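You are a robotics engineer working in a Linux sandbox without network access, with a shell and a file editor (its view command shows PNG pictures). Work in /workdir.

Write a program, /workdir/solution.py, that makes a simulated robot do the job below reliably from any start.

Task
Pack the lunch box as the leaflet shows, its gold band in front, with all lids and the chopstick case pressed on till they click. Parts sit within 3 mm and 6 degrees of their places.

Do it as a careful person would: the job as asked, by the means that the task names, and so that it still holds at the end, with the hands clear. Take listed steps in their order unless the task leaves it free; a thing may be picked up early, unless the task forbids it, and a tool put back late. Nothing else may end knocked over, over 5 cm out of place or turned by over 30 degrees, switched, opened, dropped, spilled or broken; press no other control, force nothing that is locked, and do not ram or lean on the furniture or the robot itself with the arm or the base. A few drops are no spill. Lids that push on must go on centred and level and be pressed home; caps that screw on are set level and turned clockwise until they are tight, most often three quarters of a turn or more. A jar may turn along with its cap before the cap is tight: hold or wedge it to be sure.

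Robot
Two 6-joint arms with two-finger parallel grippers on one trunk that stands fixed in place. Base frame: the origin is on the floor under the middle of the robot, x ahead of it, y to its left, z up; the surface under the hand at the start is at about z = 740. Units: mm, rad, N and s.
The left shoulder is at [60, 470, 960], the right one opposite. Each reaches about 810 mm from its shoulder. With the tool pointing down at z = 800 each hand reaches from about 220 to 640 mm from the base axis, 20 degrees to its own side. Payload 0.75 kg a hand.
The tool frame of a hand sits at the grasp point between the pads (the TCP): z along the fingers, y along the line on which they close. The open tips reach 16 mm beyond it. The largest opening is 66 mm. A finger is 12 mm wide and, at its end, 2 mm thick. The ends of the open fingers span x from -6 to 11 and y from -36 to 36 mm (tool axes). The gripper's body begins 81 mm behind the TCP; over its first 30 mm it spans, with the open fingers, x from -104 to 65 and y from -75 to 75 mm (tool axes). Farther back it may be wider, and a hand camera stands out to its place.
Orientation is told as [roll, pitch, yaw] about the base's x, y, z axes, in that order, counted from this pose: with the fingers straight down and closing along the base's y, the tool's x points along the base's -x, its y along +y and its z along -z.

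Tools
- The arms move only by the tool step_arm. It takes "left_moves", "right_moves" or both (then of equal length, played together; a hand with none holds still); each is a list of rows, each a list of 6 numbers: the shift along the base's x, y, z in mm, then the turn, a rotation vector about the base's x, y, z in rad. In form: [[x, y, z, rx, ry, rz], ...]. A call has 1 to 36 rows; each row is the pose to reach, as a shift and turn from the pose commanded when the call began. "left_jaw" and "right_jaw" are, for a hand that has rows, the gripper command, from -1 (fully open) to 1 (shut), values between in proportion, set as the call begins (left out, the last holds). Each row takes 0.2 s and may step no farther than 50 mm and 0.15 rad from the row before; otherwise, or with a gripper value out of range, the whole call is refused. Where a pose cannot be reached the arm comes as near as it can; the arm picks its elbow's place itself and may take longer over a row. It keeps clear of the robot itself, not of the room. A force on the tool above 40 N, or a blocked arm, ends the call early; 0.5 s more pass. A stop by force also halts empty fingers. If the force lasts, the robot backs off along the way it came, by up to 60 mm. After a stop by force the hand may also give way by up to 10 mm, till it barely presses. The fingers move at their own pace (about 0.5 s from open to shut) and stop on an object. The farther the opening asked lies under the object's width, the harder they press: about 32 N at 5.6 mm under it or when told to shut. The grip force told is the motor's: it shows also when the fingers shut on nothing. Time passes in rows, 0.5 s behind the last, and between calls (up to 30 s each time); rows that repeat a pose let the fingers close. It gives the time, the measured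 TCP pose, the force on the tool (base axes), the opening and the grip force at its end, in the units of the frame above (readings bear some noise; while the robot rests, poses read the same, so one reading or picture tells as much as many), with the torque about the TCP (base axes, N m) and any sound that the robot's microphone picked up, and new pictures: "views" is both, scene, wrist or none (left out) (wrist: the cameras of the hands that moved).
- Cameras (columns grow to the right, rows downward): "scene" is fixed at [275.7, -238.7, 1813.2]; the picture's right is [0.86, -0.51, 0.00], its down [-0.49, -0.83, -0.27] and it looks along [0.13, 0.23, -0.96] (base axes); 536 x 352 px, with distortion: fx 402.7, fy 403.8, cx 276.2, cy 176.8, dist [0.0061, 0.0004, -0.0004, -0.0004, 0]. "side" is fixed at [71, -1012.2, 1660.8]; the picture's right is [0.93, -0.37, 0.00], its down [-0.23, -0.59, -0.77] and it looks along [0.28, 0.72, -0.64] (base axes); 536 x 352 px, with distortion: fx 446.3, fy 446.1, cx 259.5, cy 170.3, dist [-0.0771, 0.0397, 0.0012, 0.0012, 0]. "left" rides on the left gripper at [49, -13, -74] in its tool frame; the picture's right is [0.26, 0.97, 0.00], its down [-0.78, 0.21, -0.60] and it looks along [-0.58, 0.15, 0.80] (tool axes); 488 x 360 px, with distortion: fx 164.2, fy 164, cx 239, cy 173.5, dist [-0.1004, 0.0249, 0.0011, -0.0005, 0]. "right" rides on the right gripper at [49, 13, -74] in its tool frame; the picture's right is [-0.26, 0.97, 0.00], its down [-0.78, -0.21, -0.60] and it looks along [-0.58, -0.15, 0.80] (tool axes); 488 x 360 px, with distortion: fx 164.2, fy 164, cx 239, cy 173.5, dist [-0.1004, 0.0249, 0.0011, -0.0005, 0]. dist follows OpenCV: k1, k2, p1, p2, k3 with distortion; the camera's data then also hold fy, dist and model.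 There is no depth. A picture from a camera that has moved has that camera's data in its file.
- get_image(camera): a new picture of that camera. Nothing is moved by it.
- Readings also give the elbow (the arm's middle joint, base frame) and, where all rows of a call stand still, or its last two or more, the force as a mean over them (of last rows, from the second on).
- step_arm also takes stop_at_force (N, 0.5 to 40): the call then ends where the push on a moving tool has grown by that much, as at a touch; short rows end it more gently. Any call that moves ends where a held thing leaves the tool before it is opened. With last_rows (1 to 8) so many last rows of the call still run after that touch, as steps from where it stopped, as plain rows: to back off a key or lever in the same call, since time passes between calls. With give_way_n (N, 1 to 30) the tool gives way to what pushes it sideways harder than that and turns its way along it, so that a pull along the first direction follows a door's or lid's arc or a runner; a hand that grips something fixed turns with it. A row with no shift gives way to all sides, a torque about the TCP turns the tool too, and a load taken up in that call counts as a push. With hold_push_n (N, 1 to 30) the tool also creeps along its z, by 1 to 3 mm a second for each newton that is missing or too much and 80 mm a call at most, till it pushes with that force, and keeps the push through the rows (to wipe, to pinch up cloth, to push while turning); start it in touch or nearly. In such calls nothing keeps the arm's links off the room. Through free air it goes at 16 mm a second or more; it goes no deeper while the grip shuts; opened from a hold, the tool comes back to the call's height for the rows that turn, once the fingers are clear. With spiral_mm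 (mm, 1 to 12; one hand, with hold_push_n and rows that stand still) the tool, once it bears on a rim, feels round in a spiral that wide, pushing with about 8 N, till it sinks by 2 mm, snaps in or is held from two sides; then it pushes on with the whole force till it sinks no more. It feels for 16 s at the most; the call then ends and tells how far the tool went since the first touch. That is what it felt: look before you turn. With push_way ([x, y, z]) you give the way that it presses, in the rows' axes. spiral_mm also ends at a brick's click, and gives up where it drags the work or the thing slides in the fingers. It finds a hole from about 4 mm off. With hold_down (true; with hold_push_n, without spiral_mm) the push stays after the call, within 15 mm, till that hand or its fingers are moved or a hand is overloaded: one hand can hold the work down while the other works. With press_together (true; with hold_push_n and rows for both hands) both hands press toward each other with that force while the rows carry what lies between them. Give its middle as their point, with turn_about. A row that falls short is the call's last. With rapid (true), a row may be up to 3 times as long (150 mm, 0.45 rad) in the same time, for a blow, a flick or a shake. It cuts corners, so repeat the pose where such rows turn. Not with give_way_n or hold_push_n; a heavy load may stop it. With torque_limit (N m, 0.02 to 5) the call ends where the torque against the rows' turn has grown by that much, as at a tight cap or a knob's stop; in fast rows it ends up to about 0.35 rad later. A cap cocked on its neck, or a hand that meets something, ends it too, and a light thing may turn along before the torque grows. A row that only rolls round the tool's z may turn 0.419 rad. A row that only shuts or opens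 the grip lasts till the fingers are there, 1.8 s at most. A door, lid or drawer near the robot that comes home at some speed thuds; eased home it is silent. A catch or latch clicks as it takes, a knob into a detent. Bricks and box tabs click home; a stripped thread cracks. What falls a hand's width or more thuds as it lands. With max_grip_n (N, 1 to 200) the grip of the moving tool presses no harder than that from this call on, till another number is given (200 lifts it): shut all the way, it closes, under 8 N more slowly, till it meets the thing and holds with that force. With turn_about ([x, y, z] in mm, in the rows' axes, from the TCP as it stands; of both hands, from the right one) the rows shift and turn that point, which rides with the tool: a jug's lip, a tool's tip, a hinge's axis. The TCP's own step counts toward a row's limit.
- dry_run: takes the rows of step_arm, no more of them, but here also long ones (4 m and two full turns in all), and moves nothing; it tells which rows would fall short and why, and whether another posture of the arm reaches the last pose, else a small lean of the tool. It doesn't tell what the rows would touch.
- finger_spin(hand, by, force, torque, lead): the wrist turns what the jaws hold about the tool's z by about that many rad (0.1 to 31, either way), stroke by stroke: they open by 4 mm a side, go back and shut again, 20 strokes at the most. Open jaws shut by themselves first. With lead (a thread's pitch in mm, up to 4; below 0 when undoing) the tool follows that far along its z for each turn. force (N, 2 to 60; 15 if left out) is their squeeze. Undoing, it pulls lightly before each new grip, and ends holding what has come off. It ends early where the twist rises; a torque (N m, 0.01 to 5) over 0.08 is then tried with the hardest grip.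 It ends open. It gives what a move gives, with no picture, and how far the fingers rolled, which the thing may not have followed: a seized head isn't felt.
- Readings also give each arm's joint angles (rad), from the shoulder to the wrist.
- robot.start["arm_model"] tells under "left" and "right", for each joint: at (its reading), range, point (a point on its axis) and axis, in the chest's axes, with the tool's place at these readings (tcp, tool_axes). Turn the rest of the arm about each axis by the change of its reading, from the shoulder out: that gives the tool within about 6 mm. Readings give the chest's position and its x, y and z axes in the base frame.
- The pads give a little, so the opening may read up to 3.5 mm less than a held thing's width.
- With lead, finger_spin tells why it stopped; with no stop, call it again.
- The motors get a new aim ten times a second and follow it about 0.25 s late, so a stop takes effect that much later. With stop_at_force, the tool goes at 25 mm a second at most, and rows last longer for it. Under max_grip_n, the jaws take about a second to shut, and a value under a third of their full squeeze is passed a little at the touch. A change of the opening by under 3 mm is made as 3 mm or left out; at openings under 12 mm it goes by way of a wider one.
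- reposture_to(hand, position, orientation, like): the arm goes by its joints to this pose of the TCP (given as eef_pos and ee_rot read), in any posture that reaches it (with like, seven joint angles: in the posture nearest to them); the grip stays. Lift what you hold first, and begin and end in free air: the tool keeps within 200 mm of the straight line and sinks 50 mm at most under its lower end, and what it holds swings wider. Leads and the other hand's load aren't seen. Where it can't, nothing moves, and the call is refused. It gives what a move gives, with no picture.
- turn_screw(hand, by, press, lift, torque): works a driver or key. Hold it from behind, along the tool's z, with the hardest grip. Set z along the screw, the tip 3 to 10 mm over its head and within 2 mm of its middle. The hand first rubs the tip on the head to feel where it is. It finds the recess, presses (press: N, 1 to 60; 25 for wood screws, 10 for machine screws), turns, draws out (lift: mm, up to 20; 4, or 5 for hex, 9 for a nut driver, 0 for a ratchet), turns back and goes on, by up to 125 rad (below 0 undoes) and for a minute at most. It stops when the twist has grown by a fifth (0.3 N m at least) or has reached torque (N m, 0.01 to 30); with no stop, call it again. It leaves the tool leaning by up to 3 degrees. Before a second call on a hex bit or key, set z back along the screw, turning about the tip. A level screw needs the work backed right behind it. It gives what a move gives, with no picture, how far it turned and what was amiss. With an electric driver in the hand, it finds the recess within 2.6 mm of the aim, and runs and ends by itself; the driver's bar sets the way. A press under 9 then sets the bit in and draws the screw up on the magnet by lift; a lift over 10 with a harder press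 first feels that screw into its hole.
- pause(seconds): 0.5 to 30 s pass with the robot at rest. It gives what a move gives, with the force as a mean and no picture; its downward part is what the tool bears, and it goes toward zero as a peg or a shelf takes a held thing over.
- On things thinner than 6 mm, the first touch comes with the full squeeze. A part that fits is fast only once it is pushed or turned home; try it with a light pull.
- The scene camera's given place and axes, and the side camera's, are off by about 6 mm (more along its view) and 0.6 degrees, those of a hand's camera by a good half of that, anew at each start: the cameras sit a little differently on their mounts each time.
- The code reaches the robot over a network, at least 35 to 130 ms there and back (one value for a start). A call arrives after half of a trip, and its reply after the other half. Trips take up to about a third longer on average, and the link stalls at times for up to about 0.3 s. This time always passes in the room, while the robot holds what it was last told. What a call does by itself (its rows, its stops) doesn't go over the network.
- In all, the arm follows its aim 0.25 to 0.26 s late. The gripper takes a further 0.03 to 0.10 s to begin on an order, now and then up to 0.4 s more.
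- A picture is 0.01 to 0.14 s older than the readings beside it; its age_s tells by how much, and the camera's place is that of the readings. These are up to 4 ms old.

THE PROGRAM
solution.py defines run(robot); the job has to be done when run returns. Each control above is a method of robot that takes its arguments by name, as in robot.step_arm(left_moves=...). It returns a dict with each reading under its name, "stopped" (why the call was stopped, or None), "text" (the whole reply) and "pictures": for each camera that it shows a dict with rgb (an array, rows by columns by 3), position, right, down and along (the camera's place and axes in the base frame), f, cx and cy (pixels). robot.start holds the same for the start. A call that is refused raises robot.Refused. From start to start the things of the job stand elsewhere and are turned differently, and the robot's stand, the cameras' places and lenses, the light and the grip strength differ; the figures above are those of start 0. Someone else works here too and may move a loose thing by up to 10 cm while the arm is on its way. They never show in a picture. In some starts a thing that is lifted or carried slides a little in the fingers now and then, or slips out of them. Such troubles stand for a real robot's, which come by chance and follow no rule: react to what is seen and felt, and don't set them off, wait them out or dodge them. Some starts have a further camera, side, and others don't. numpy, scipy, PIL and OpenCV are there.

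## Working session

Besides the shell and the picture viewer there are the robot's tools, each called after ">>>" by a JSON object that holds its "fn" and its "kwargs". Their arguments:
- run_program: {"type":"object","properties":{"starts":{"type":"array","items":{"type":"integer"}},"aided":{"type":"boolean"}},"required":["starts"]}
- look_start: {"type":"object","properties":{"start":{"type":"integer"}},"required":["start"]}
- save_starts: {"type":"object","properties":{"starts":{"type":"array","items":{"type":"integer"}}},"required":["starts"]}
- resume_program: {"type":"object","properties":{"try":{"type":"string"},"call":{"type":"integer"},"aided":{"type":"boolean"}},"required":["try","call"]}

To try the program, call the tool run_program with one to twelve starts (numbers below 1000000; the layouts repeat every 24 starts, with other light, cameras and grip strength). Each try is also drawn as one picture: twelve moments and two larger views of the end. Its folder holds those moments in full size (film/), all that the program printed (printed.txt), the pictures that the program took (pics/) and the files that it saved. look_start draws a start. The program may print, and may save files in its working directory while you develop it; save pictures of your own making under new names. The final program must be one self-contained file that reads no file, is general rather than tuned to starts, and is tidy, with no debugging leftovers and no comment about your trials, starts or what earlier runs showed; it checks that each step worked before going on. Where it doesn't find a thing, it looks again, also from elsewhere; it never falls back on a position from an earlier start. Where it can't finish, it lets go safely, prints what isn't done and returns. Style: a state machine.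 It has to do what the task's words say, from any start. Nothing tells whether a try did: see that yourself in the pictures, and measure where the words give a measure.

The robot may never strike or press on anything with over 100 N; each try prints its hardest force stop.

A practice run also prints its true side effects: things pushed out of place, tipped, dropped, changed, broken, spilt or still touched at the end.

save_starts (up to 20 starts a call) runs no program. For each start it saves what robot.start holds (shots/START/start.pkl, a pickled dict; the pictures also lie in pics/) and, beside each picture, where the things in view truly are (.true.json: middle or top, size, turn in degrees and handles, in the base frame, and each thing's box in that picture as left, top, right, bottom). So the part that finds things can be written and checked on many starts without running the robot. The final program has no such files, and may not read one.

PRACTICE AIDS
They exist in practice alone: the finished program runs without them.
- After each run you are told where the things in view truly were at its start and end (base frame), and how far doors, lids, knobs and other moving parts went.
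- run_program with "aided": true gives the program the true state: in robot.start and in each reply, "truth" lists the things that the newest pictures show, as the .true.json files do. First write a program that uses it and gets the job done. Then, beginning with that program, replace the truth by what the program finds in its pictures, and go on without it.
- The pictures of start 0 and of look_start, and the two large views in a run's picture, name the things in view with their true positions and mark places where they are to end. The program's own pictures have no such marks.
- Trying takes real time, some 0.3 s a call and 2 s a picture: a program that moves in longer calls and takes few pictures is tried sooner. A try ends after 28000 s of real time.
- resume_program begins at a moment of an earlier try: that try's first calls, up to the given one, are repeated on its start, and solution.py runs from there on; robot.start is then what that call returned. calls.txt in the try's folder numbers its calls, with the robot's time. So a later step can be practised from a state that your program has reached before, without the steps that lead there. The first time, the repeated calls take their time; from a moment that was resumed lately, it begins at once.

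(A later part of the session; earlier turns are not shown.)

```bash
cd /workdir; cat src/c_view.py src/e_parts.py
```

```text
# ---------------------------------------------------------------- pictures

# A finger's outline as the camera sees it, and corners of its hull; y counts from the pad.
FINGER_OUTLINE = np.array([[-24.1, 5.85, -45.0], [-2.2, -0.1, 16.0], [7.9, 0.1, 16.0], [15.2, 17.55, -22.0]])
FINGER_HULLS = (np.vstack([FINGER_OUTLINE, [[-27, 6, -58], [-27, 26, -58], [0, 7, -75]]]),
                np.array([[15, 3, -22], [15, 17.5, -22], [24, 23, -40], [32, 27, -54], [32, 6, -54], [24, 27, -72],
                          [-14, 6, -75], [-27, 26, -58]]))


def camera_pose(picture):
    axes = np.array([picture["right"], picture["down"], picture["along"]], float).T
    return np.array(picture["position"], float), Rotation.from_matrix(axes).as_matrix()


def sample(image, pixels):
    return map_coordinates(image, [pixels[..., 1], pixels[..., 0]], order=1, mode="nearest")


class View:
    """A hand camera's picture with the arm's readings, so that it follows each new calibration."""

    def __init__(self, picture, arm):
        self.arm, self.q, self.width = arm, arm.q, arm.width
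        self.rgb = np.asarray(picture["rgb"], np.float32)
        self.focal = np.array([picture["f"], picture.get("fy", picture["f"])])
        self.centre = np.array([picture["cx"], picture["cy"]]) - 0.5
        self.distortion = np.array(picture.get("dist", np.zeros(5)), float)
        self.features = {}
        self.update()

    def update(self):
        self.tool = self.arm.pose_at(self.q)
        self.camera = compose(self.tool, self.arm.mount)
        self.hidden = np.zeros(self.rgb.shape[:2], np.float32)
        for side, hull in itertools.product((1, -1), FINGER_HULLS):
            self.hide(apply(self.tool, (hull + [0, self.width / 2, 0]) * [1, side, 1]), self.hidden)
        self.hidden[-40:] = 1

    def hide(self, corners, mask, margin=3):
        """Mark in a mask the part of the picture that a convex body with these corners covers."""
        local = (corners - self.camera[0]) @ self.camera[1]
        hull = cv2.convexHull((local[:, :2] / np.maximum(local[:, 2:], 2.0)).astype(np.float32))[:, 0]
        rim = (hull[:, None] + np.linspace(0, 1, 40)[:, None] * (np.roll(hull, -1, 0) - hull)[:, None]).reshape(-1, 2)
        polygon = self.pixels(np.c_[rim, np.ones(len(rim))]).round().astype(np.int32)
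        cv2.fillPoly(mask, [polygon], 1.0)
        cv2.polylines(mask, [polygon], True, 1.0, 2 * margin)

    def project(self, points):
        return self.pixels((points - self.camera[0]) @ self.camera[1])

    def pixels(self, local):
        depth = np.maximum(local[..., 2], np.hypot(local[..., 0], local[..., 1]) / 2.6 + 1e-6)
        x, y = local[..., 0] / depth, local[..., 1] / depth
        k1, k2, p1, p2, k3 = self.distortion
        r2 = x * x + y * y
        gain = 1 + r2 * (k1 + r2 * (k2 + r2 * k3))
        return np.stack([x * gain + 2 * p1 * x * y + p2 * (r2 + 2 * x * x),
                         y * gain + p1 * (r2 + 2 * y * y) + 2 * p2 * x * y], -1) * self.focal + self.centre

    def shows(self, pixels, hidden=None):
        height, width = self.hidden.shape
        inside = (pixels > 1).all(-1) & (pixels[..., 0] < width - 2) & (pixels[..., 1] < height - 2)
        return inside & (sample(self.hidden if hidden is None else hidden, pixels) == 0)

    def darkness(self):
        return -cv2.GaussianBlur(self.rgb.mean(2), (0, 0), 0.6) / 120

    def colours(self):
        """Red, green and blue, with the table at about one in each."""
        if "colours" not in self.features:
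            rgb = cv2.GaussianBlur(self.rgb, (0, 0), 0.6) / self.arm.tint
            pale = (np.ptp(rgb, axis=2) < 0.15 * rgb.mean(2)) & (self.hidden == 0)
            level = np.clip(np.percentile(np.r_[rgb[pale].mean(1), 150.0], 80), 130.0, 220.0)
            self.features["colours"] = np.moveaxis(rgb / level, 2, 0).astype(np.float32)
        return self.features["colours"]

    def hues(self):
        """Logarithms of red over green and of blue over green."""
        red, green, blue = self.colours() + 0.025
        return np.log(red / green), np.log(blue / green)


def polyline(corners, outward, spacing=5.0, trim=2.0):
    """Points along straight edges, with their directions and a way out of the body for each."""
    rows = []
    for (a, b), out in zip(corners, outward):
        a, b = np.array(a, float), np.array(b, float)
        size = length(b - a)
        for t in np.linspace(trim, size - trim, max(2, int(size / spacing))):
            rows.append([a + (b - a) * t / size, (b - a) / size, out])
    return np.array(rows, float).reshape(-1, 3, 3)


def block_outline(low, high, eye, feet=True, spacing=5.0):
    """The silhouette of a block between two corners, seen from eye; without feet, its top edges alone."""
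    low, high = np.array(low, float), np.array(high, float)
    edges, outward = [], []
    for axis, (s, t) in itertools.product(range(3), itertools.product((-1, 1), repeat=2)):
        u, v = (axis + 1) % 3, (axis + 2) % 3
        out = np.zeros(3)
        out[u], out[v] = s, t
        a, b = np.where(out > 0, high, low), np.where(out < 0, low, high)
        if (s * (eye[u] - a[u]) > 0) != (t * (eye[v] - a[v]) > 0) and (feet or out[2] > 0):
            edges.append((a, b))
            outward.append(out)
    return polyline(edges, outward, spacing)


def hull_outline(corners, eye, spacing=2.5):
    """The silhouette of a convex body with these corners, seen from eye."""
    middle = corners.mean(0)
    along = (middle - eye) / length(middle - eye)
    right = np.cross(along, np.eye(3)[abs(along).argmin()])
    rays = corners - eye
    flat = rays @ np.array([right, np.cross(along, right)]).T / (rays @ along)[:, None]
    starts = corners[cv2.convexHull(flat.astype(np.float32), returnPoints=False)[:, 0]]
    edges = np.roll(starts, -1, 0) - starts
    sizes = np.linalg.norm(np.cross(edges, along), axis=1)
    ends = np.cumsum(sizes)
    ticks = np.arange(spacing / 2, ends[-1], spacing)
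    which = np.searchsorted(ends, ticks)
    points = starts[which] + edges[which] * (1 - (ends[which] - ticks) / sizes[which])[:, None]
    return np.stack([points, edges[which] / sizes[which, None], (points - middle) / 10], 1)


def lathe(*profile):
    """Corners of a body of revolution, from (radius, height) pairs."""
    angles = np.linspace(0, 2 * np.pi, 60, endpoint=False)
    return np.array([[radius * np.cos(a), radius * np.sin(a), height] for radius, height in profile for a in angles])


def block(size, foot=0.0):
    """Corners of a block that stands on its frame's origin, or on a foot of this height."""
    return np.array(list(itertools.product((-size[0] / 2, size[0] / 2), (-size[1] / 2, size[1] / 2), (foot, size[2]))))


def rounded(corners, radius):
    """Corners of a body's top that reaches this far beyond these points."""
    dome = lathe(*((radius * np.cos(angle), radius * np.sin(angle)) for angle in np.linspace(0, np.pi / 2, 5)))[::5]
    return (corners[:, None] + dome).reshape(-1, 3)


@dataclass
class Fit:
    pose: tuple
    information: np.ndarray     # about a step of the pose
    support: float              # share of the outline in view that lies on an edge
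    count: int                  # points that do


@dataclass
class Sight:
    """Edges of a body to be looked for in a view."""
    view: View
    image: np.ndarray           # falls across them on the way out of the body
    outline: callable           # the eye's place -> their points, in the body's axes
    hidden: np.ndarray = None   # where not to look, if not just behind the fingers
    ridge: bool = False         # the image peaks on them instead

    def find(self, pose, reach, least):
        """For each point of the outline, the nearby place where the image shows such an edge most clearly."""
        view, outline = self.view, self.outline(apply(inverse(pose), self.view.camera[0]))
        points = apply(pose, outline[:, 0])
        pixels = view.project(points)
        along = view.project(points + 0.5 * outline[:, 1] @ pose[1].T) - pixels
        normals = along[:, ::-1] * [1, -1] / (np.linalg.norm(along, axis=1, keepdims=True) + 1e-9)
        out = view.project(points + 0.5 * outline[:, 2] @ pose[1].T) - pixels
        normals *= np.sign((out * normals).sum(1))[:, None]
        steps = np.arange(-reach - 1, reach + 1.01, 0.5)
        probes = pixels[:, None] + steps[:, None] * normals[:, None]
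        profile, shown = sample(self.image, probes), view.shows(probes, self.hidden)
        fall = (profile[:, 1:-1] if self.ridge else profile[:, :-2] - profile[:, 2:]) * (shown[:, :-2] & shown[:, 2:])
        best = np.clip((fall * (1 - 0.4 * abs(steps[1:-1]) / reach)).argmax(1), 1, fall.shape[1] - 2)
        before, peak, after = (fall[np.arange(len(best)), best + k] for k in (-1, 0, 1))
        shift = steps[1:-1][best] + np.clip(0.25 * (before - after) / np.minimum(before - 2 * peak + after, -1e-6), -.5, .5)
        found = (peak > least) & (before > 0) & (after > 0)
        targets = pixels + shift[:, None] * normals
        return view, outline[found, 0], normals[found], targets[found], int(shown[:, len(steps) // 2].sum())


def fit_outline(sights, pose, spread, reaches=(8, 4, 2.5), least=0.08, roughness=0.4, pivot=(0, 0, 0)):
    """Move a body's pose till its outline lies on the edges in these sights.

    spread is how far the given pose may be off at the pivot, along and about its own axes.  reaches are the
    widths searched, in pixels; roughness is how far true edges stray.
    """
    axes = np.kron(np.eye(2), pose[1])
    axes[3:, :3] = np.cross(pose[1], pivot)
    guess, prior = pose, axes / np.square(spread) @ axes.T
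    information, errors, shown = np.zeros((6, 6)), np.zeros(0), 0
    for reach in reaches:
        edges = [sight.find(pose, reach, least) for sight in sights]
        shown = sum(edge[4] for edge in edges)

        def misses(trial):
            return np.concatenate([((view.project(apply(trial, points)) - targets) * normals).sum(1)
                                   for view, points, normals, targets, _ in edges])
        errors = misses(pose)
        slope = np.array([(misses(nudged(pose, 1e-4 * e)) - errors) / 1e-4 for e in np.eye(6)]).T
        for width in np.geomspace(reach, max(roughness, reach / 6), 6):
            weights = 1 / (1 + (errors / (2 * width)) ** 2) ** 2 / (2 * max(roughness, width / 3)) ** 2
            information = slope.T @ (slope * weights[:, None])
            pull = slope.T @ (weights * errors) + prior @ difference(pose, guess)
            pose = nudged(pose, -np.linalg.solve(information + prior, pull))
            errors = misses(pose)
    count = int((abs(errors) < 2 * roughness).sum())
    return Fit(pose, information, count / max(shown, 1), count)


def finger_outline(width):
    edges, outward = [], []
    for side in (1, -1):
        corners = (FINGER_OUTLINE + [0, width / 2, 0]) * [1, side, 1]
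        edges += zip(corners[:-1], corners[1:])
        outward += [[-1, -side, 0], [0, -side, 1], [1, side, 1]]
    return polyline(edges, outward, spacing=2.5)


def fit_mount(views):
    """How the camera sits on the hand, from the open fingers against the brightest of many backgrounds."""
    view = views[0]
    image = np.percentile([v.darkness() for v in views], 15, axis=0).astype(np.float32)
    sight = Sight(view, image, lambda eye: finger_outline(view.width), hidden=np.zeros_like(image))
    guesses = [compose(view.tool, (np.array(shift), np.eye(3))) for shift in itertools.product((0.0, 7.0, -7.0), repeat=3)]
    fit = max((fit_outline([sight], guess, [6] * 3 + [0.003] * 3, (20, 12, 6, 3, 2), least=0.04, roughness=0.25)
               for guess in guesses), key=lambda fit: fit.count)
    if fit.support < 0.6:
        raise Failed("the fingers are not seen by their camera")
    return compose(inverse(fit.pose), view.camera)


def grid_points(low, high, cell, height):
    """Points of a level grid: rows along x, columns along y."""
    x, y = np.meshgrid(np.arange(low[0], high[0], cell), np.arange(low[1], high[1], cell), indexing="ij")
    return np.stack([x, y, np.full_like(x, height, float)], -1)


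def mosaic(views, feature, points, steepest=0.95):
    """A feature's mean at these points over the views that show them from steeply enough above, and where any does."""
    total, weights = np.zeros(points.shape[:2], np.float32), np.zeros(points.shape[:2], np.float32)
    for view in views:
        pixels = view.project(points).astype(np.float32)
        rays = points - view.camera[0]
        distance = np.linalg.norm(rays, axis=-1)
        weight = (view.shows(pixels) & (-rays[..., 2] > np.cos(steepest) * distance)) * (-rays[..., 2] / distance) ** 4
        total += weight * cv2.remap(feature(view), pixels[..., 0], pixels[..., 1], cv2.INTER_LINEAR)
        weights += weight
    return total / (weights + 1e-9), weights > 0


def search(views, feature, size, height, low, high, round_shape=False, known=(), hollow=False):
    """Level places where a rectangle or disc of this size is high in a feature and its surround low.

    Of a hollow one only the rim counts.  known lists (middle, radius) of discs to leave out.
    Gives (contrast, pose) pairs, the best first.
    """
    gap, cell, steepest = (26.0, 5.0, 1.1) if hollow else (5.0, 3.0, 0.95)
    points = grid_points(low, high, cell, height)
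    values, shown = mosaic(views, feature, points, steepest)
    for middle, radius in known:
        shown &= np.linalg.norm((points - middle)[..., :2], axis=-1) > radius
    values, shown = values * shown, shown.astype(np.float32)
    border = 8.0 + 0.06 * min(size)
    half = int((np.hypot(*size) / 2 + gap + border) / cell) + 1
    offsets = np.stack(np.meshgrid(*[np.arange(-half, half + 1) * cell] * 2, indexing="ij"), -1)
    turns = [0.0] if round_shape else np.arange(0, np.pi, np.pi / (45 if hollow or size[0] > 3 * size[1] else 18))
    scores = []
    for yaw in turns:
        local = abs(offsets @ rot_z(yaw)[:2, :2])
        beyond = np.linalg.norm(local, axis=-1) - size[0] / 2 if round_shape else (local - np.array(size) / 2).max(-1)
        body = abs(beyond + 2) < 6 if hollow else beyond <= -min(gap, min(size) / 8)
        means, enough = [], True
        for zone, least in ((body, 0.55), ((beyond > gap) & (beyond < gap + border), 0.45)):
            kernel = (zone / zone.sum()).astype(np.float32)
            share = cv2.filter2D(shown, -1, kernel, borderType=cv2.BORDER_CONSTANT)
            means.append(cv2.filter2D(values, -1, kernel, borderType=cv2.BORDER_CONSTANT) / (share + 0.05))
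            enough = enough & (share > least)
        scores.append(np.where(enough, means[0] - means[1], -1.0))
    best, which = np.max(scores, 0), np.argmax(scores, 0)
    found = []
    while best.max() > 0.1 and len(found) < 8:
        spot = np.unravel_index(best.argmax(), best.shape)
        pose = points[spot], rot_z(turns[which[spot]])
        found.append((float(best[spot]), pose))
        best[(abs((points - pose[0]) @ pose[1])[..., :2] < np.array(size) / 2 + 22).all(-1)] = -1
    return found
# ---------------------------------------------------------------- the parts, and how they look

def ramp(values, start, end):
    return np.clip((values - start) / (end - start), 0, 1).astype(np.float32)


def is_red(view):
    return ramp(view.hues()[0], 0.45, 0.7)


def is_green(view):
    warm, cool = view.hues()
    return ramp(warm, -0.2, -0.4) * ramp(cool, -0.3, -0.5)


def is_yellow(view):
    warm, cool = view.hues()
    return ramp(cool, -0.45, -0.65) * ramp(warm, 0.55, 0.4) * ramp(warm, -0.2, -0.05)


def is_brown(view):
    return ramp(view.hues()[0], 0.35, 0.55) * ramp(view.colours()[0], 1.0, 0.75)


def is_kimchi(view):
    return ramp(view.hues()[0], 0.22, 0.42) * ramp(view.colours()[0], 0.55, 0.85)


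def is_white(view):
    return ramp(view.colours().min(0), 0.7, 1.05)


def is_black(view):
    return ramp(view.colours().max(0), 0.62, 0.42)


def redness(view):
    red, green, _ = view.colours()
    return red - 1.2 * green


def greenness(view):
    red, green, blue = view.colours()
    return 2 * green - red - blue


def yellowness(view):
    red, green, blue = view.colours()
    return (red + green) / 2 - blue


def brownness(view):
    red, _, blue = view.colours()
    return red - 1.3 * blue


def whiteness(view):
    return view.colours().min(0)


def rim_light(view):
    grey = whiteness(view)
    return 2 * cv2.morphologyEx(grey, cv2.MORPH_TOPHAT, cv2.getStructuringElement(cv2.MORPH_ELLIPSE, (5, 5)))


@dataclass(eq=False)
class Kind:
    """A sort of part.  Its frame lies in the middle of its underside, x along its length."""
    name: str
    size: tuple
    colour: callable            # view -> 1 where the picture has its colour, else 0
    patch: tuple                # length, width and height of the level patch that has this colour
    edges: callable             # view -> image that falls across its outline
    corners: np.ndarray         # of the convex body whose silhouette is that outline
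    roughness: float            # pixels by which its true outline strays
    pinch: tuple                # width and height at which the pads hold it
    squeeze: float              # N
    proud: float = 0.0          # how far it stands above its seat before it clicks
    crown: tuple = None         # a food's top as a flat cone: x, y and height of its peak, and its slope

    @property
    def round(self):
        return self.size[0] == self.size[1]

    @property
    def edible(self):
        return self in (CROQUETTE, CHICKEN, RICE)

    @property
    def slots(self):
        return self in (LONG_DIVIDER, SHORT_DIVIDER)

    @property
    def snaps(self):
        return self in (CUP_LID, BOX_LID, CASE)

    def outline(self, eye):
        outline = hull_outline(self.corners, eye)
        if self is BOX_LID:
            return outline[(abs(outline[:, 0, 1]) > 11) | (outline[:, 0, 2] < 20)]
        return outline[outline[:, 0, 2] > 9.9] if self is CUP_LID else outline


LONG_DIVIDER = Kind("long divider", (218, 4, 46), is_red, (218, 14, 32),
                    redness, block((218, 4, 46), 10), 0.4, (4, 35), 200)
SHORT_DIVIDER = Kind("short divider", (163, 4, 46), is_red, (163, 14, 32),
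                     redness, block((163, 4, 46), 10), 0.4, (4, 35), 200)
CROQUETTE = Kind("croquette", (44, 44, 26), is_yellow, (44, 44, 14),
                 yellowness, lathe((16, 1), (21.1, 6), (22.7, 13), (21.1, 20), (16, 25)), 0.8, (42, 13.5), 3.5,
                 crown=(0, 0, 27.5, 0.1))
CHICKEN = Kind("chicken bite", (41, 41, 32), is_brown, (41, 41, 16),
               brownness, lathe((15.5, 1), (20, 7), (22, 16), (20, 25), (15.5, 31)), 1.5, (39, 15.5), 3.5,
               crown=(4, -1.5, 34.4, 0.3))
RICE = Kind("rice roll", (44, 44, 23), is_white, (42, 42, 23),
            whiteness, lathe((20.7, 23)), 0.4, (43, 18), 3, crown=(0, 0, 23, 0))
CUP = Kind("kimchi cup", (41, 41, 28), is_kimchi, (31, 31, 22),
           rim_light, lathe((19.9, 28)), 0.5, (40, 21), 5)
CUP_LID = Kind("cup lid", (47, 47, 10), is_green, (47, 47, 7),
               greenness, lathe((23.4, 0), (23.4, 10)), 0.4, (47, 7), 7, 1.5)
BOX_LID = Kind("box lid", (236, 181, 35), is_black, (70, 28, 24),
               View.darkness, block((70, 28, 35), 12), 0.4, (28, 22), 200, 2.0)
CASE = Kind("chopstick case", (190, 18, 18), is_yellow, (190, 18, 12),
            yellowness, rounded(block((182, 10, 14))[1::2], 4.0), 0.4, (18, 14), 200, 0.5)
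CASE_SEAT = 28.0                # height of the clip's floor over the lid's underside


@dataclass(eq=False)
class Part:
    kind: Kind
    place: tuple                # where the leaflet has it, in the frame of its base
    base: object = None         # the part that it is pressed onto, if that is not the box
    pose: tuple = None          # where it was last seen
    skins: tuple = ()           # the pattern on a food's top, as first and as last seen
    clicked: bool = False
    packed: bool = False
    flaw: str = None            # what was still amiss when it was left as it is
    tries: int = 0
    overlooked: int = 0         # how often a look has missed it, though it was there


def leaflet():
    """The parts in the order of the leaflet's steps."""
    floor, back, front, inner, outer = 4.0, 42.25, -42.25, 30.5, 81.5
    places = [(LONG_DIVIDER, 0, 0, floor, 0), (SHORT_DIVIDER, 0, 0, floor, np.pi / 2),
              (CROQUETTE, -inner, back, floor, 0), (CROQUETTE, -outer, back, floor, 0),
              (CHICKEN, outer, back, floor, 0), (CHICKEN, inner, back, floor, 0),
              (RICE, -inner, front, floor, 0), (RICE, -outer, front, floor, 0),
              (CUP, inner, front, floor, 0), (CUP, outer, front, floor, 0)]
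    parts = [Part(kind, flat_pose(*place)) for kind, *place in places]
    parts += [Part(CUP_LID, flat_pose(0, 0, 22.0), cup) for cup in parts[-2:]] + [Part(BOX_LID, flat_pose(0, 0, 46.0))]
    return parts + [Part(CASE, flat_pose(0, 0, CASE_SEAT), parts[-1])]


def fit_edges(kind, views, pose, spread, reaches, neighbours, pivot=(0, 0, 0)):
    """Fit a part's outline where these neighbours do not blur it."""
    sights = [Sight(view, kind.edges(view), kind.outline, view.hidden.copy(), kind is CUP) for view in views]
    for sight, other in itertools.product(sights, neighbours):
        sight.view.hide(apply(other.pose, other.kind.corners), sight.hidden, margin=1)
    reaches = [max(reach, 3 * kind.roughness) for reach in reaches]
    return fit_outline(sights, pose, spread, reaches, 0.06, kind.roughness, pivot)


def fit_part(kind, views, pose, spread, reaches=(8, 4, 2.5), neighbours=()):
    """Fit a part that stands; spread is how far the pose may be off across, in height, in tilt and in yaw.

    A divider may always lean in its slot, and the outline of a round part tells neither tilt nor yaw.
    """
    across, height, tilt, yaw = spread
    turns = [1e-3, 1e-3, 1e-4] if kind.round else [max(tilt, 0.05 * kind.slots), tilt, yaw]
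    return fit_edges(kind, views, pose, [across, across, height] + turns, reaches, neighbours)


def fit_held(kind, view, pose, pads, neighbours):
    """Fit a part that is held at this point of it.  One with flat sides can only slide and pivot between the pads."""
    fits, whole = [], replace(kind, corners=block(kind.size) * [1, 0.82, 1]) if kind.slots else kind
    for slide, pivot, reaches in ((1.5, 0.04, (12, 7, 4, 2.5)), (5.0, 0.2, (24, 16, 10, 6, 4, 2.5))):
        spread = [3.0, 3.0, slide, 1e-3, 1e-3, 1e-4] if kind.round else [slide, 0.3, slide, 0.003, pivot, 0.002]
        fits.append(fit_edges(whole, [view], pose, spread, reaches, neighbours, pads))
    say('  fits', [(round(f.support, 2), f.count) for f in fits]) #dbg
    return fits[1] if fits[1].support > fits[0].support + 0.12 and not kind.edible else fits[0]


def upright(kind, pose, height):
    """The level pose, with its underside at this height, that has a part's grip where a leaning pose has it."""
    return flat_pose(*apply(pose, kind.pinch[1] * UP)[:2], height, yaw_of(pose))


def skin_of(kind, view, pose, half=11.9):
    """The fine pattern on a food's top, in a square of the food's frame."""
    x, y, height, slope = kind.crown
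    points = grid_points((-half, -half), (half + 0.1, half + 0.1), 0.7, height)
    points[..., 2] -= slope * np.hypot(points[..., 0] - x, points[..., 1] - y)
    pixels = view.project(apply(pose, points)).astype(np.float32)
    patch = np.log(cv2.remap(view.rgb, pixels[..., 0], pixels[..., 1], cv2.INTER_CUBIC).clip(0) + 25)
    return cv2.GaussianBlur(patch, (0, 0), 1.0) - cv2.GaussianBlur(patch, (0, 0), 3.5)


def fit_skin(kind, skin, view, pose, held, across=7.0):
    """Where a food with this skin lies, at most across from a pose; None if the skin is not seen there.

    A held food may hang lower, and is squeezed between the pads.
    """
    closing = pose[1].T @ view.tool[1][:, 1]
    squeeze = 1 - view.width / kind.size[0] if held else 0.0
    spread = np.array([1.5, 2.0] if held else [0.2, 0.1])

    def seen(step, half=11.9):
        squash = np.eye(3) - (squeeze + step[4] / 20) * np.outer(closing, closing)
        return skin_of(kind, view, compose(pose, (np.r_[step[:2], step[3]], squash @ rot_z(step[2] / 20))), half)

    def misses(step):
        pattern = seen(step)
        return np.r_[14 * (pattern / length(pattern) - skin / length(skin)).ravel(), step[3:] / spread]
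    trials = []
    for yaw in np.radians(np.arange(-180, 180, 5)):
        match = cv2.matchTemplate(seen(np.array([0, 0, 20 * yaw, 0, 0]), 11.9 + across), skin, cv2.TM_CCOEFF_NORMED)
        spot = 0.7 * np.array(np.unravel_index(match.argmax(), match.shape)) - across
        trials.append((match.max() + 0.1 * (abs(yaw) < 0.3), np.r_[rot_z(yaw)[:2, :2] @ spot, 20 * yaw, 0, 0]))
    step = max(trials, key=lambda trial: trial[0])[1]
    for _ in range(10):
        slope = np.array([(misses(step + 0.25 * e) - misses(step - 0.25 * e)) / 0.5 for e in np.eye(5)]).T
        step = step - np.linalg.lstsq(slope, misses(step), rcond=None)[0].clip(-1, 1)
    match = 1 - length(misses(step)[:-2] / 14) ** 2 / 2
    say('  skin', kind.name, step * [1, 1, 2.86, 1, 1], round(match, 2)) #dbg
    if match < (0.45 if abs(step[2]) < 6 else 0.58):
        return None
    return compose(pose, flat_pose(step[0], step[1], step[3], step[2] / 20))


def fit_skins(part, view, pose, held=False):
    """Where a food lies by the first of its skins that the view shows, if it is near enough to show any."""
    fits = (fit_skin(part.kind, skin, view, pose, held) for skin in part.skins if length(view.camera[0] - pose[0]) < 220)
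    return next((fit for fit in fits if fit is not None), None)
```

```bash
cd /workdir; cat src/d_box.py src/f_scene.py
```

```text
# ---------------------------------------------------------------- the box, and calibration against it

BOX = np.array([228.0, 173.0, 54.0])                # its frame: on the table, x to the right, the band at -y
FILLET = 1.5                                        # radius of its edges
BLEED = 0.0023                                      # angle by which bright things spill over dark ones
WALL = 4.0                                          # thickness of its walls and floor
WORK_LOW, WORK_HIGH = np.array([130.0, -640.0]), np.array([820.0, 520.0])
GAZE = np.array([-0.15, 0.0, 1.0])                  # tool axes: toward the middle of what the fingers leave free


def box_outline(eye):
    """The rounded rim where it borders on what lies behind, but for the stretch over the gold band."""
    outline = block_outline(BOX * [-0.5, -0.5, 0], BOX * [0.5, 0.5, 1], eye, feet=False)
    if abs(eye[1]) > BOX[1] / 2 - 15:
        outline = outline[(outline[:, 2, 1] * eye[1] <= 0) | (abs(outline[:, 0, 0]) > 68)]
    points, along, out = np.moveaxis(outline, 1, 0)
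    normals = np.cross(along, points - eye)
    normals /= np.linalg.norm(normals, axis=1, keepdims=True) * np.sign((normals * out).sum(1, keepdims=True))
    outline[:, 0] += FILLET * (normals - out) - BLEED * np.linalg.norm(points - eye, axis=1, keepdims=True) * normals
    return outline


def blackness(view):
    grey = -view.darkness()
    return np.clip((np.percentile(grey[view.hidden == 0], 80) * 0.62 - grey) / 0.25, 0, 1).astype(np.float32)


def search_box(view, low=WORK_LOW + [100, 150], high=WORK_HIGH):
    """Where the view roughly shows the box, by its black walls: the floor may shine."""
    walls = cv2.dilate(blackness(view), np.ones((5, 5)))
    found = search([view], lambda view: walls, BOX[:2], TABLE + BOX[2] / 2, low, high, hollow=True)
    if found and found[0][0] > 0.45:
        return flat_pose(*found[0][1][0][:2], TABLE, yaw_of(found[0][1]))
    return None


def fit_box(view, pose, spread, reaches=(8, 4, 2.5)):
    """Fit the rim wherever something bright lies beside it."""
    black = blackness(view)
    if reaches[0] > 8:
        pose = fit_outline([Sight(view, cv2.GaussianBlur(black, (0, 0), 1), box_outline)], pose, spread, reaches[:-2],
                           roughness=1.0).pose
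        reaches = reaches[-2:]
    hidden = np.maximum(view.hidden, cv2.erode(black, np.ones((7, 7))) > 0)
    return fit_outline([Sight(view, view.darkness(), box_outline, hidden)], pose, spread, reaches, roughness=0.3)


def aimed(arm, eye, target, yaw):
    """The tool pose that puts the camera at eye and has it gaze at target, the camera's side toward yaw."""
    tool = hand_turn(yaw)
    gaze, wanted = tool @ GAZE / length(GAZE), (target - eye) / length(target - eye)
    axis = np.cross(gaze, wanted)
    tool = turn(axis / (length(axis) + 1e-9) * np.arccos(np.clip(gaze @ wanted, -1, 1))) @ tool
    return eye - tool @ arm.mount[0], tool


def view_pose(arm, target, height, back=0.0, aside=0.0, roll=0.0):
    """A pose for looking at target from this height over the table, shifted till it is in reach."""
    toward = np.r_[arm.shoulder[:2] - target[:2], 0.0]
    toward /= length(toward)
    shifts = itertools.product(np.arange(-150.0, 500.0, 10.0), (0.0, 20.0, -20.0, 40.0, -40.0, 80.0, -80.0))
    for along, across in sorted(shifts, key=lambda shift: np.hypot(shift[0], 2 * shift[1])):
        eye = np.r_[target[:2], TABLE + height] + (back + along) * toward + (aside + across) * np.cross(UP, toward)
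        pose = aimed(arm, eye, target, np.arctan2(toward[1], toward[0]) + roll)
        if arm.margin(pose) > 10:
            return pose
    return rest_pose(arm)


def calibrate(arms, mounts, sightings, box):
    """Fit the arms' joint offsets, their cameras' mounts and the box's place to (view, fit) pairs of the box."""
    terms = []
    for view, fit in sightings:
        slack = view.arm.jacobian(view.q, apply(inverse(view.tool), fit.pose[0])) * [1, 1, 1, 2.5, 1.5, 2.5] * 1e-3
        weight = fit.information @ np.linalg.inv(np.eye(6) + slack @ slack.T @ fit.information)
        values, vectors = np.linalg.eigh((weight + weight.T) / 2)
        terms.append((view.arm, view.q, compose(inverse(view.camera), fit.pose),
                      (vectors * np.sqrt(np.maximum(values, 0))).T))
    spread = np.array([5, 5, 4, 0.003, 0.003, 0.012,                # the shoulder's pose
                       0, 0.008, 0.01, 0.06, 0.06, 0.06,            # the joints' offsets
                       0.4, 0.3, 0.5, 0.003, 0.003, 0.002])         # the camera's mount, about the fingertips

    def install(x):
        for arm, mount, part in zip(arms, mounts, x[:-3].reshape(len(arms), -1) * spread):
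            arm.base = nudged((arm.shoulder, np.eye(3)), part[:6])
            arm.offset = part[6:12]
            arm.mount = compose(nudged((TIP, np.eye(3)), part[12:]), (mount[0] - TIP, mount[1]))
        return nudged(box, np.array([x[-3], x[-2], 0, 0, 0, x[-1] / 100]))

    def misses(x):
        place = install(x)
        errors = [root @ difference(compose(compose(arm.pose_at(q), arm.mount), seen), place)
                  for arm, q, seen, root in terms]
        return np.concatenate([e / (1 + e @ e / 12) ** 0.35 for e in errors] + [x[:-3]])

    return install(least_squares(misses, np.zeros(len(arms) * len(spread) + 3), x_scale="jac", max_nfev=25).x)


def rest_pose(arm):
    return np.array([270.0, 400.0 * arm.sign, 1010.0]), hand_turn(np.pi)


def travel(arm, pose, height=900.0, pace=40.0):
    """Go to a pose with the tool at least at this height on the way, round what is out of reach."""
    here = arm.pose
    start, end = (raised(p, max(height - p[0][2], 0.0)) for p in (here, pose))
    stops = [start, end]
    if min(arm.margin(arm.pose_at(q)) for q in arm.line(start, end, pace)) < 0:
        hub = np.array([330.0, 250.0 * arm.sign, max(height, 900.0)])
        stops[1:1] = [(hub, start[1]), (hub, end[1])]
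    arm.move(*stops, pose, pace=pace)


def find_box(arms):
    """Where the box roughly is, by the cameras of hands that are not yet calibrated."""
    for y, x in itertools.product((0.0, -150.0, 150.0), (520.0, 400.0)):
        for arm in arms:
            travel(arm, view_pose(arm, np.array([x, y, TABLE]), 420.0, back=220.0))
            box = search_box(arm.look())
            travel(arm, rest_pose(arm))
            if box is not None:
                return box
    raise Failed("the lunch box is not found")


def aligned(pose, like):
    """The box's pose, turned end for end if that makes it agree with another."""
    return compose(pose, flat_pose(0, 0, 0, np.pi)) if pose[1][:, 0] @ like[1][:, 0] < 0 else pose


def tint_of(views):
    """The camera's colour cast, from the bright and pale things that it shows."""
    rgb = np.concatenate([view.rgb[view.hidden == 0][::7] for view in views])
    grey = rgb.mean(1)
    chosen = (grey > 110) & (rgb.max(1) < 245) & (np.ptp(rgb, axis=1) < 0.3 * grey) & (rgb[:, 1] < rgb[:, ::2].mean(1) * 1.07)
    return np.median(rgb[chosen] / grey[chosen, None], 0)


def calibrate_arms(arms):
    """Look at the box from all round with each hand, and calibrate.  Gives the box's pose and the views."""
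    box = find_box(arms)
    sightings = []
    for arm in arms:
        views = []
        for height, back, aside, roll in ((390, 60, 0, 0.0), (330, 40, 70, 0.9), (300, 0, 0, 1.7), (370, 0, -50, 2.5),
                                          (330, 230, -60, 0.7), (400, 280, 60, -0.6), (270, 80, -40, -0.2),
                                          (340, 40, -80, -1.0), (290, 0, 20, -1.7), (380, 60, 50, -2.5)):
            travel(arm, view_pose(arm, box[0] + 40 * UP, height, back, aside, roll))
            views.append(arm.look())
        travel(arm, rest_pose(arm))
        arm.tint = tint_of(views)
        sightings += views
    return solve_calibration(arms, sightings, box), sightings


def solve_calibration(arms, views, box):
    """Calibrate from these views of the box, leaving out those whose rim does not fit."""
    fingers = [fit_mount([view for view in views if view.arm is arm]) for arm in arms]
    for stage in range(3):
        if stage == 0:
            for arm, mount in zip(arms, fingers):
                arm.mount = mount
        sightings = []
        for view in views:
            view.update()
            if stage == 0:
                guess = search_box(view, box[0][:2] - 260, box[0][:2] + 260)
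                if guess is None:
                    continue
                fit = fit_box(view, aligned(guess, box), [15, 15, 8, 0.06, 0.06, 0.1], (16, 10, 6, 4, 2.5))
            else:
                fit = fit_box(view, box, [5, 5, 4, 0.02, 0.02, 0.02])
            if fit.support > 0.75 and fit.count > 40:
                sightings.append((view, fit))
        if any(sum(view.arm is arm for view, _ in sightings) < 4 for arm in arms):
            raise Failed("the arms cannot be calibrated on the box")
        box = calibrate(arms, fingers, sightings, box)
    for view in views:
        view.update()
    for arm in arms:
        arm.level(box[0], 0.0)
    return box


# ---------------------------------------------------------------- what stands where

TRAY, HOLDER = (215.0, 165.0, 11.0), (226.0, 85.0, 14.0)
RIBS, CLIP = (13.0, 13.0, 44.0), (70.0, 28.0, 35.0)
LID_TOP = 11.0


def beyond(points, pose, size, is_round=False):
    """How far points lie outside the footprint of a block or cylinder."""
    local = abs((points - pose[0]) @ pose[1])[..., :2]
    return np.linalg.norm(local, axis=-1) - size[0] / 2 if is_round else (local - np.array(size[:2]) / 2).max(-1)


def footprint(pose, size):
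    return apply(pose, polyline(*rectangle(size), spacing=8.0, trim=0.0)[:, 0])


def rectangle(size, height=0.0):
    """The edges of a level rectangle, and their ways out."""
    corners = np.array([[1, 1, 0], [-1, 1, 0], [-1, -1, 0], [1, -1, 0]]) * [size[0] / 2, size[1] / 2, 0] + height * UP
    return list(zip(corners, np.roll(corners, -1, 0))), [[0, 1, 0], [-1, 0, 0], [0, -1, 0], [1, 0, 0]]


def banded(box, views):
    """The box's pose, turned end for end if need be so that the gold band is on its -y wall."""
    points = np.array([[x, -BOX[1] / 2, z] for x in range(-40, 41, 10) for z in range(14, 45, 5)], float)

    def gold(pose):
        facing = [view for view in views if apply(inverse(pose), view.camera[0])[1] < -BOX[1] / 2 - 60]
        values = [sample(yellowness(view), view.project(apply(pose, points))).mean() for view in facing
                  if view.shows(view.project(apply(pose, points))).mean() > 0.7]
        return np.median(values) if values else 0.03
    return max(box, compose(box, flat_pose(0, 0, 0, np.pi)), key=gold)


def table_edge(views):
    """The x of the table's front edge before the robot."""
    points = grid_points((150.0, -300.0), (420.0, 200.0), 3.0, TABLE)
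    values, shown = mosaic(views, lambda view: ramp(view.colours()[2], 0.4, 0.75), points)
    profile = np.array([np.percentile(row[seen], 65) if seen.sum() > 10 else 0.0 for row, seen in zip(values, shown)])
    return points[(profile[4:] - profile[:-4]).argmax() + 2, 0, 0]


class Scene:
    """The box, the parts and the things that they lie on."""

    def __init__(self, box, views):
        self.box = banded(box, views)
        self.edge = table_edge(views)
        self.parts = leaflet()
        self.lid = self.of(BOX_LID)[0]
        self.tray = self.holder = None

    def of(self, *kinds):
        return [part for part in self.parts if part.kind in kinds]

    def place_of(self, part):
        """Where a part is to go: on its base as that stands, or with its base once they are joined."""
        if part.base is None:
            return compose(self.box, part.place)
        return compose(self.place_of(part.base) if part.clicked and part.kind is CUP_LID else part.base.pose, part.place)

    def put(self, part, pose):
        """Note a part's new pose; what it is clicked onto comes along."""
        if part.clicked and part is self.lid:
            self.move_box(aligned(compose(pose, inverse(part.place)), self.box))
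        part.pose = pose
        if part.clicked and part.kind is CUP_LID:
            part.base.pose = compose(pose, inverse(part.place))

    def is_in_box(self, part):
        return part.kind not in (BOX_LID, CASE) and beyond(part.pose[0], self.box, BOX) < 0

    def twins(self, part, pose):
        """The parts of the same small kind that stand near this pose, and could blur a part's outline there."""
        return [other for other in self.of(part.kind) if other is not part and other.pose is not None
                and distance(other.pose, pose) < 120]

    def move_box(self, box):
        for part in self.parts:
            if part.pose is not None and part.pose[0][2] > TABLE + 2 and beyond(part.pose[0], self.box, BOX) < 0:
                part.pose = compose(box, compose(inverse(self.box), part.pose))
        self.box = box

    def slide_tray(self, way):
        """Note that the tray and its foods have gone this far along it, toward the end with the croquettes."""
        shift = -way * self.tray[1][:, 0]
        self.tray = self.tray[0] + shift, self.tray[1]
        for part in self.of(CROQUETTE, CHICKEN, RICE):
            part.pose = part.pose[0] + shift, part.pose[1]

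    def ground(self, part, point):
        """The height at which a part rests here."""
        kind, lid = part.kind, self.lid.pose
        if part.clicked and part is self.lid:
            return lid[0][2]
        if kind.snaps and (part.base is None or part.base.packed):
            seat = compose(part.base.pose if part.base else self.box, part.place)[0]
            if length((point - seat)[:2]) < 14:
                return seat[2] + kind.proud * (not part.clicked)
        if kind is not BOX_LID and lid is not None and beyond(point, lid, BOX_LID.size) < 0:
            return lid[0][2] + LID_TOP
        if beyond(point, self.box, BOX) < 0:
            return TABLE + (WALL if kind.round or kind.slots else BOX[2])
        if self.tray is None:
            return TABLE + 4.0 * (kind.slots or kind.edible)
        return TABLE + 4.0 * (beyond(point, self.tray, TRAY) < 0 or beyond(point, self.holder, HOLDER) < 0)

    def locate(self, part, views, low=WORK_LOW, high=WORK_HIGH):
        """Where the views most clearly show a part of this one's kind that is none of the others, if anywhere."""
        kind, best = part.kind, (0.0, None)
        others = [other for other in self.parts if other is not part and other.pose is not None
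                  and other.kind is not BOX_LID and other is not part.base
                  and not (other.packed and kind in (BOX_LID, CASE))]
        known = [(other.pose[0], kind.patch[0] / 2 + 2) for other in others if other.kind is kind]
        height = kind.patch[2] + (TABLE + 4 if part.pose is None else self.ground(part, part.pose[0]))
        for contrast, pose in search(views, kind.colour, kind.patch[:2], height, low, high, kind.round, known):
            pose = np.r_[pose[0][:2], self.ground(part, pose[0])], pose[1]
            if contrast < 0.35 or contrast + 0.9 < best[0] or kind is BOX_LID and pose[0][0] < self.edge + 30:
                continue
            if any(beyond(pose[0], other.pose, other.kind.size, other.kind.round) < 8 for other in others):
                continue
            nearest = sorted((view for view in views if view.shows(view.project(apply(pose, kind.corners))).mean() > 0.6),
                             key=lambda view: length((view.camera[0] - pose[0]) * [1, 1, 0.5]))[:7]
            fits = [fit_part(kind, [view], pose, (8.0, 0.3, 1e-3, 0.1), (10, 6, 4, 2.5), self.twins(part, pose))
                    for view in nearest]
            say('cand', kind.name, round(contrast, 2), pose[0], [(round(fit.support, 2), fit.count) for fit in fits]) #dbg
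            clear = [upright(kind, fit.pose, pose[0][2]) for fit in fits
                     if fit.support > (0.52 if kind is CUP else 0.65) and fit.count >= 15]
            worth = contrast + np.mean(sorted(fit.support for fit in fits)[-3:]) if len(clear) > len(fits) / 4 else 0.0
            if worth > best[0]:
                best = worth, nudged(pose, np.median([difference(fit, pose) for fit in clear], 0))
        return best[1]

    def find_all(self, views):
        """Find the parts not yet found; tells whether all now are."""
        for part in self.parts:
            if part.pose is None:
                part.pose = self.locate(part, views)
        if any(part.pose is None for part in self.parts):
            return False
        self.place_supports()
        return True

    def place_supports(self):
        """The tray and the holder, from what stands in them.  The foods lie square to their tray."""
        long, short = (part.pose for part in self.of(LONG_DIVIDER, SHORT_DIVIDER))
        self.holder = flat_pose(*(long[0] + short[0])[:2] / 2, TABLE, yaw_of(long))
        foods = self.of(CROQUETTE, CHICKEN, RICE)
        centres = np.array([part.pose[0] for part in foods])
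        along = centres[4:].mean(0) - centres[:2].mean(0)
        self.tray = flat_pose(*centres.mean(0)[:2], TABLE, np.arctan2(along[1], along[0]))
        for part in foods:
            part.pose = part.pose[0], self.tray[1]

    def solids(self, without=(), walls=True):
        """(pose, size, round) of all that a hand could run into."""
        solids = [(self.tray, TRAY, False), (self.holder, HOLDER, False)]
        for axis, side in itertools.product((0, 1), (1, -1)) if walls else ():
            size, middle = BOX.copy(), np.zeros(3)
            size[axis], middle[axis] = WALL, side * (BOX[axis] - WALL) / 2
            solids.append((compose(self.box, flat_pose(*middle)), size, False))
            solids.append((compose(self.box, flat_pose(*middle * (1 - 4 / BOX))), RIBS, False))
        for part in self.parts:
            if part is self.lid and part not in without:
                solids += [(part.pose, BOX_LID.size[:2] + (LID_TOP,), False), (part.pose, CLIP, False)]
            elif part not in without:
                solids.append((part.pose, part.kind.size, part.kind.round))
        return solids

    def top(self, without=()):
        return max(pose[0][2] + size[2] for pose, size, _ in self.solids(without))


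def clearance(points, solids):
    """The least distance from these points to the table and to the solids that stand on it."""
    least = points[:, 2].min() - TABLE
    for pose, size, is_round in solids:
        low = points[points[:, 2] < pose[0][2] + size[2] + least]
        if len(low):
            least = min(least, np.maximum(beyond(low, pose, size, is_round), low[:, 2] - pose[0][2] - size[2]).min())
    return least
```

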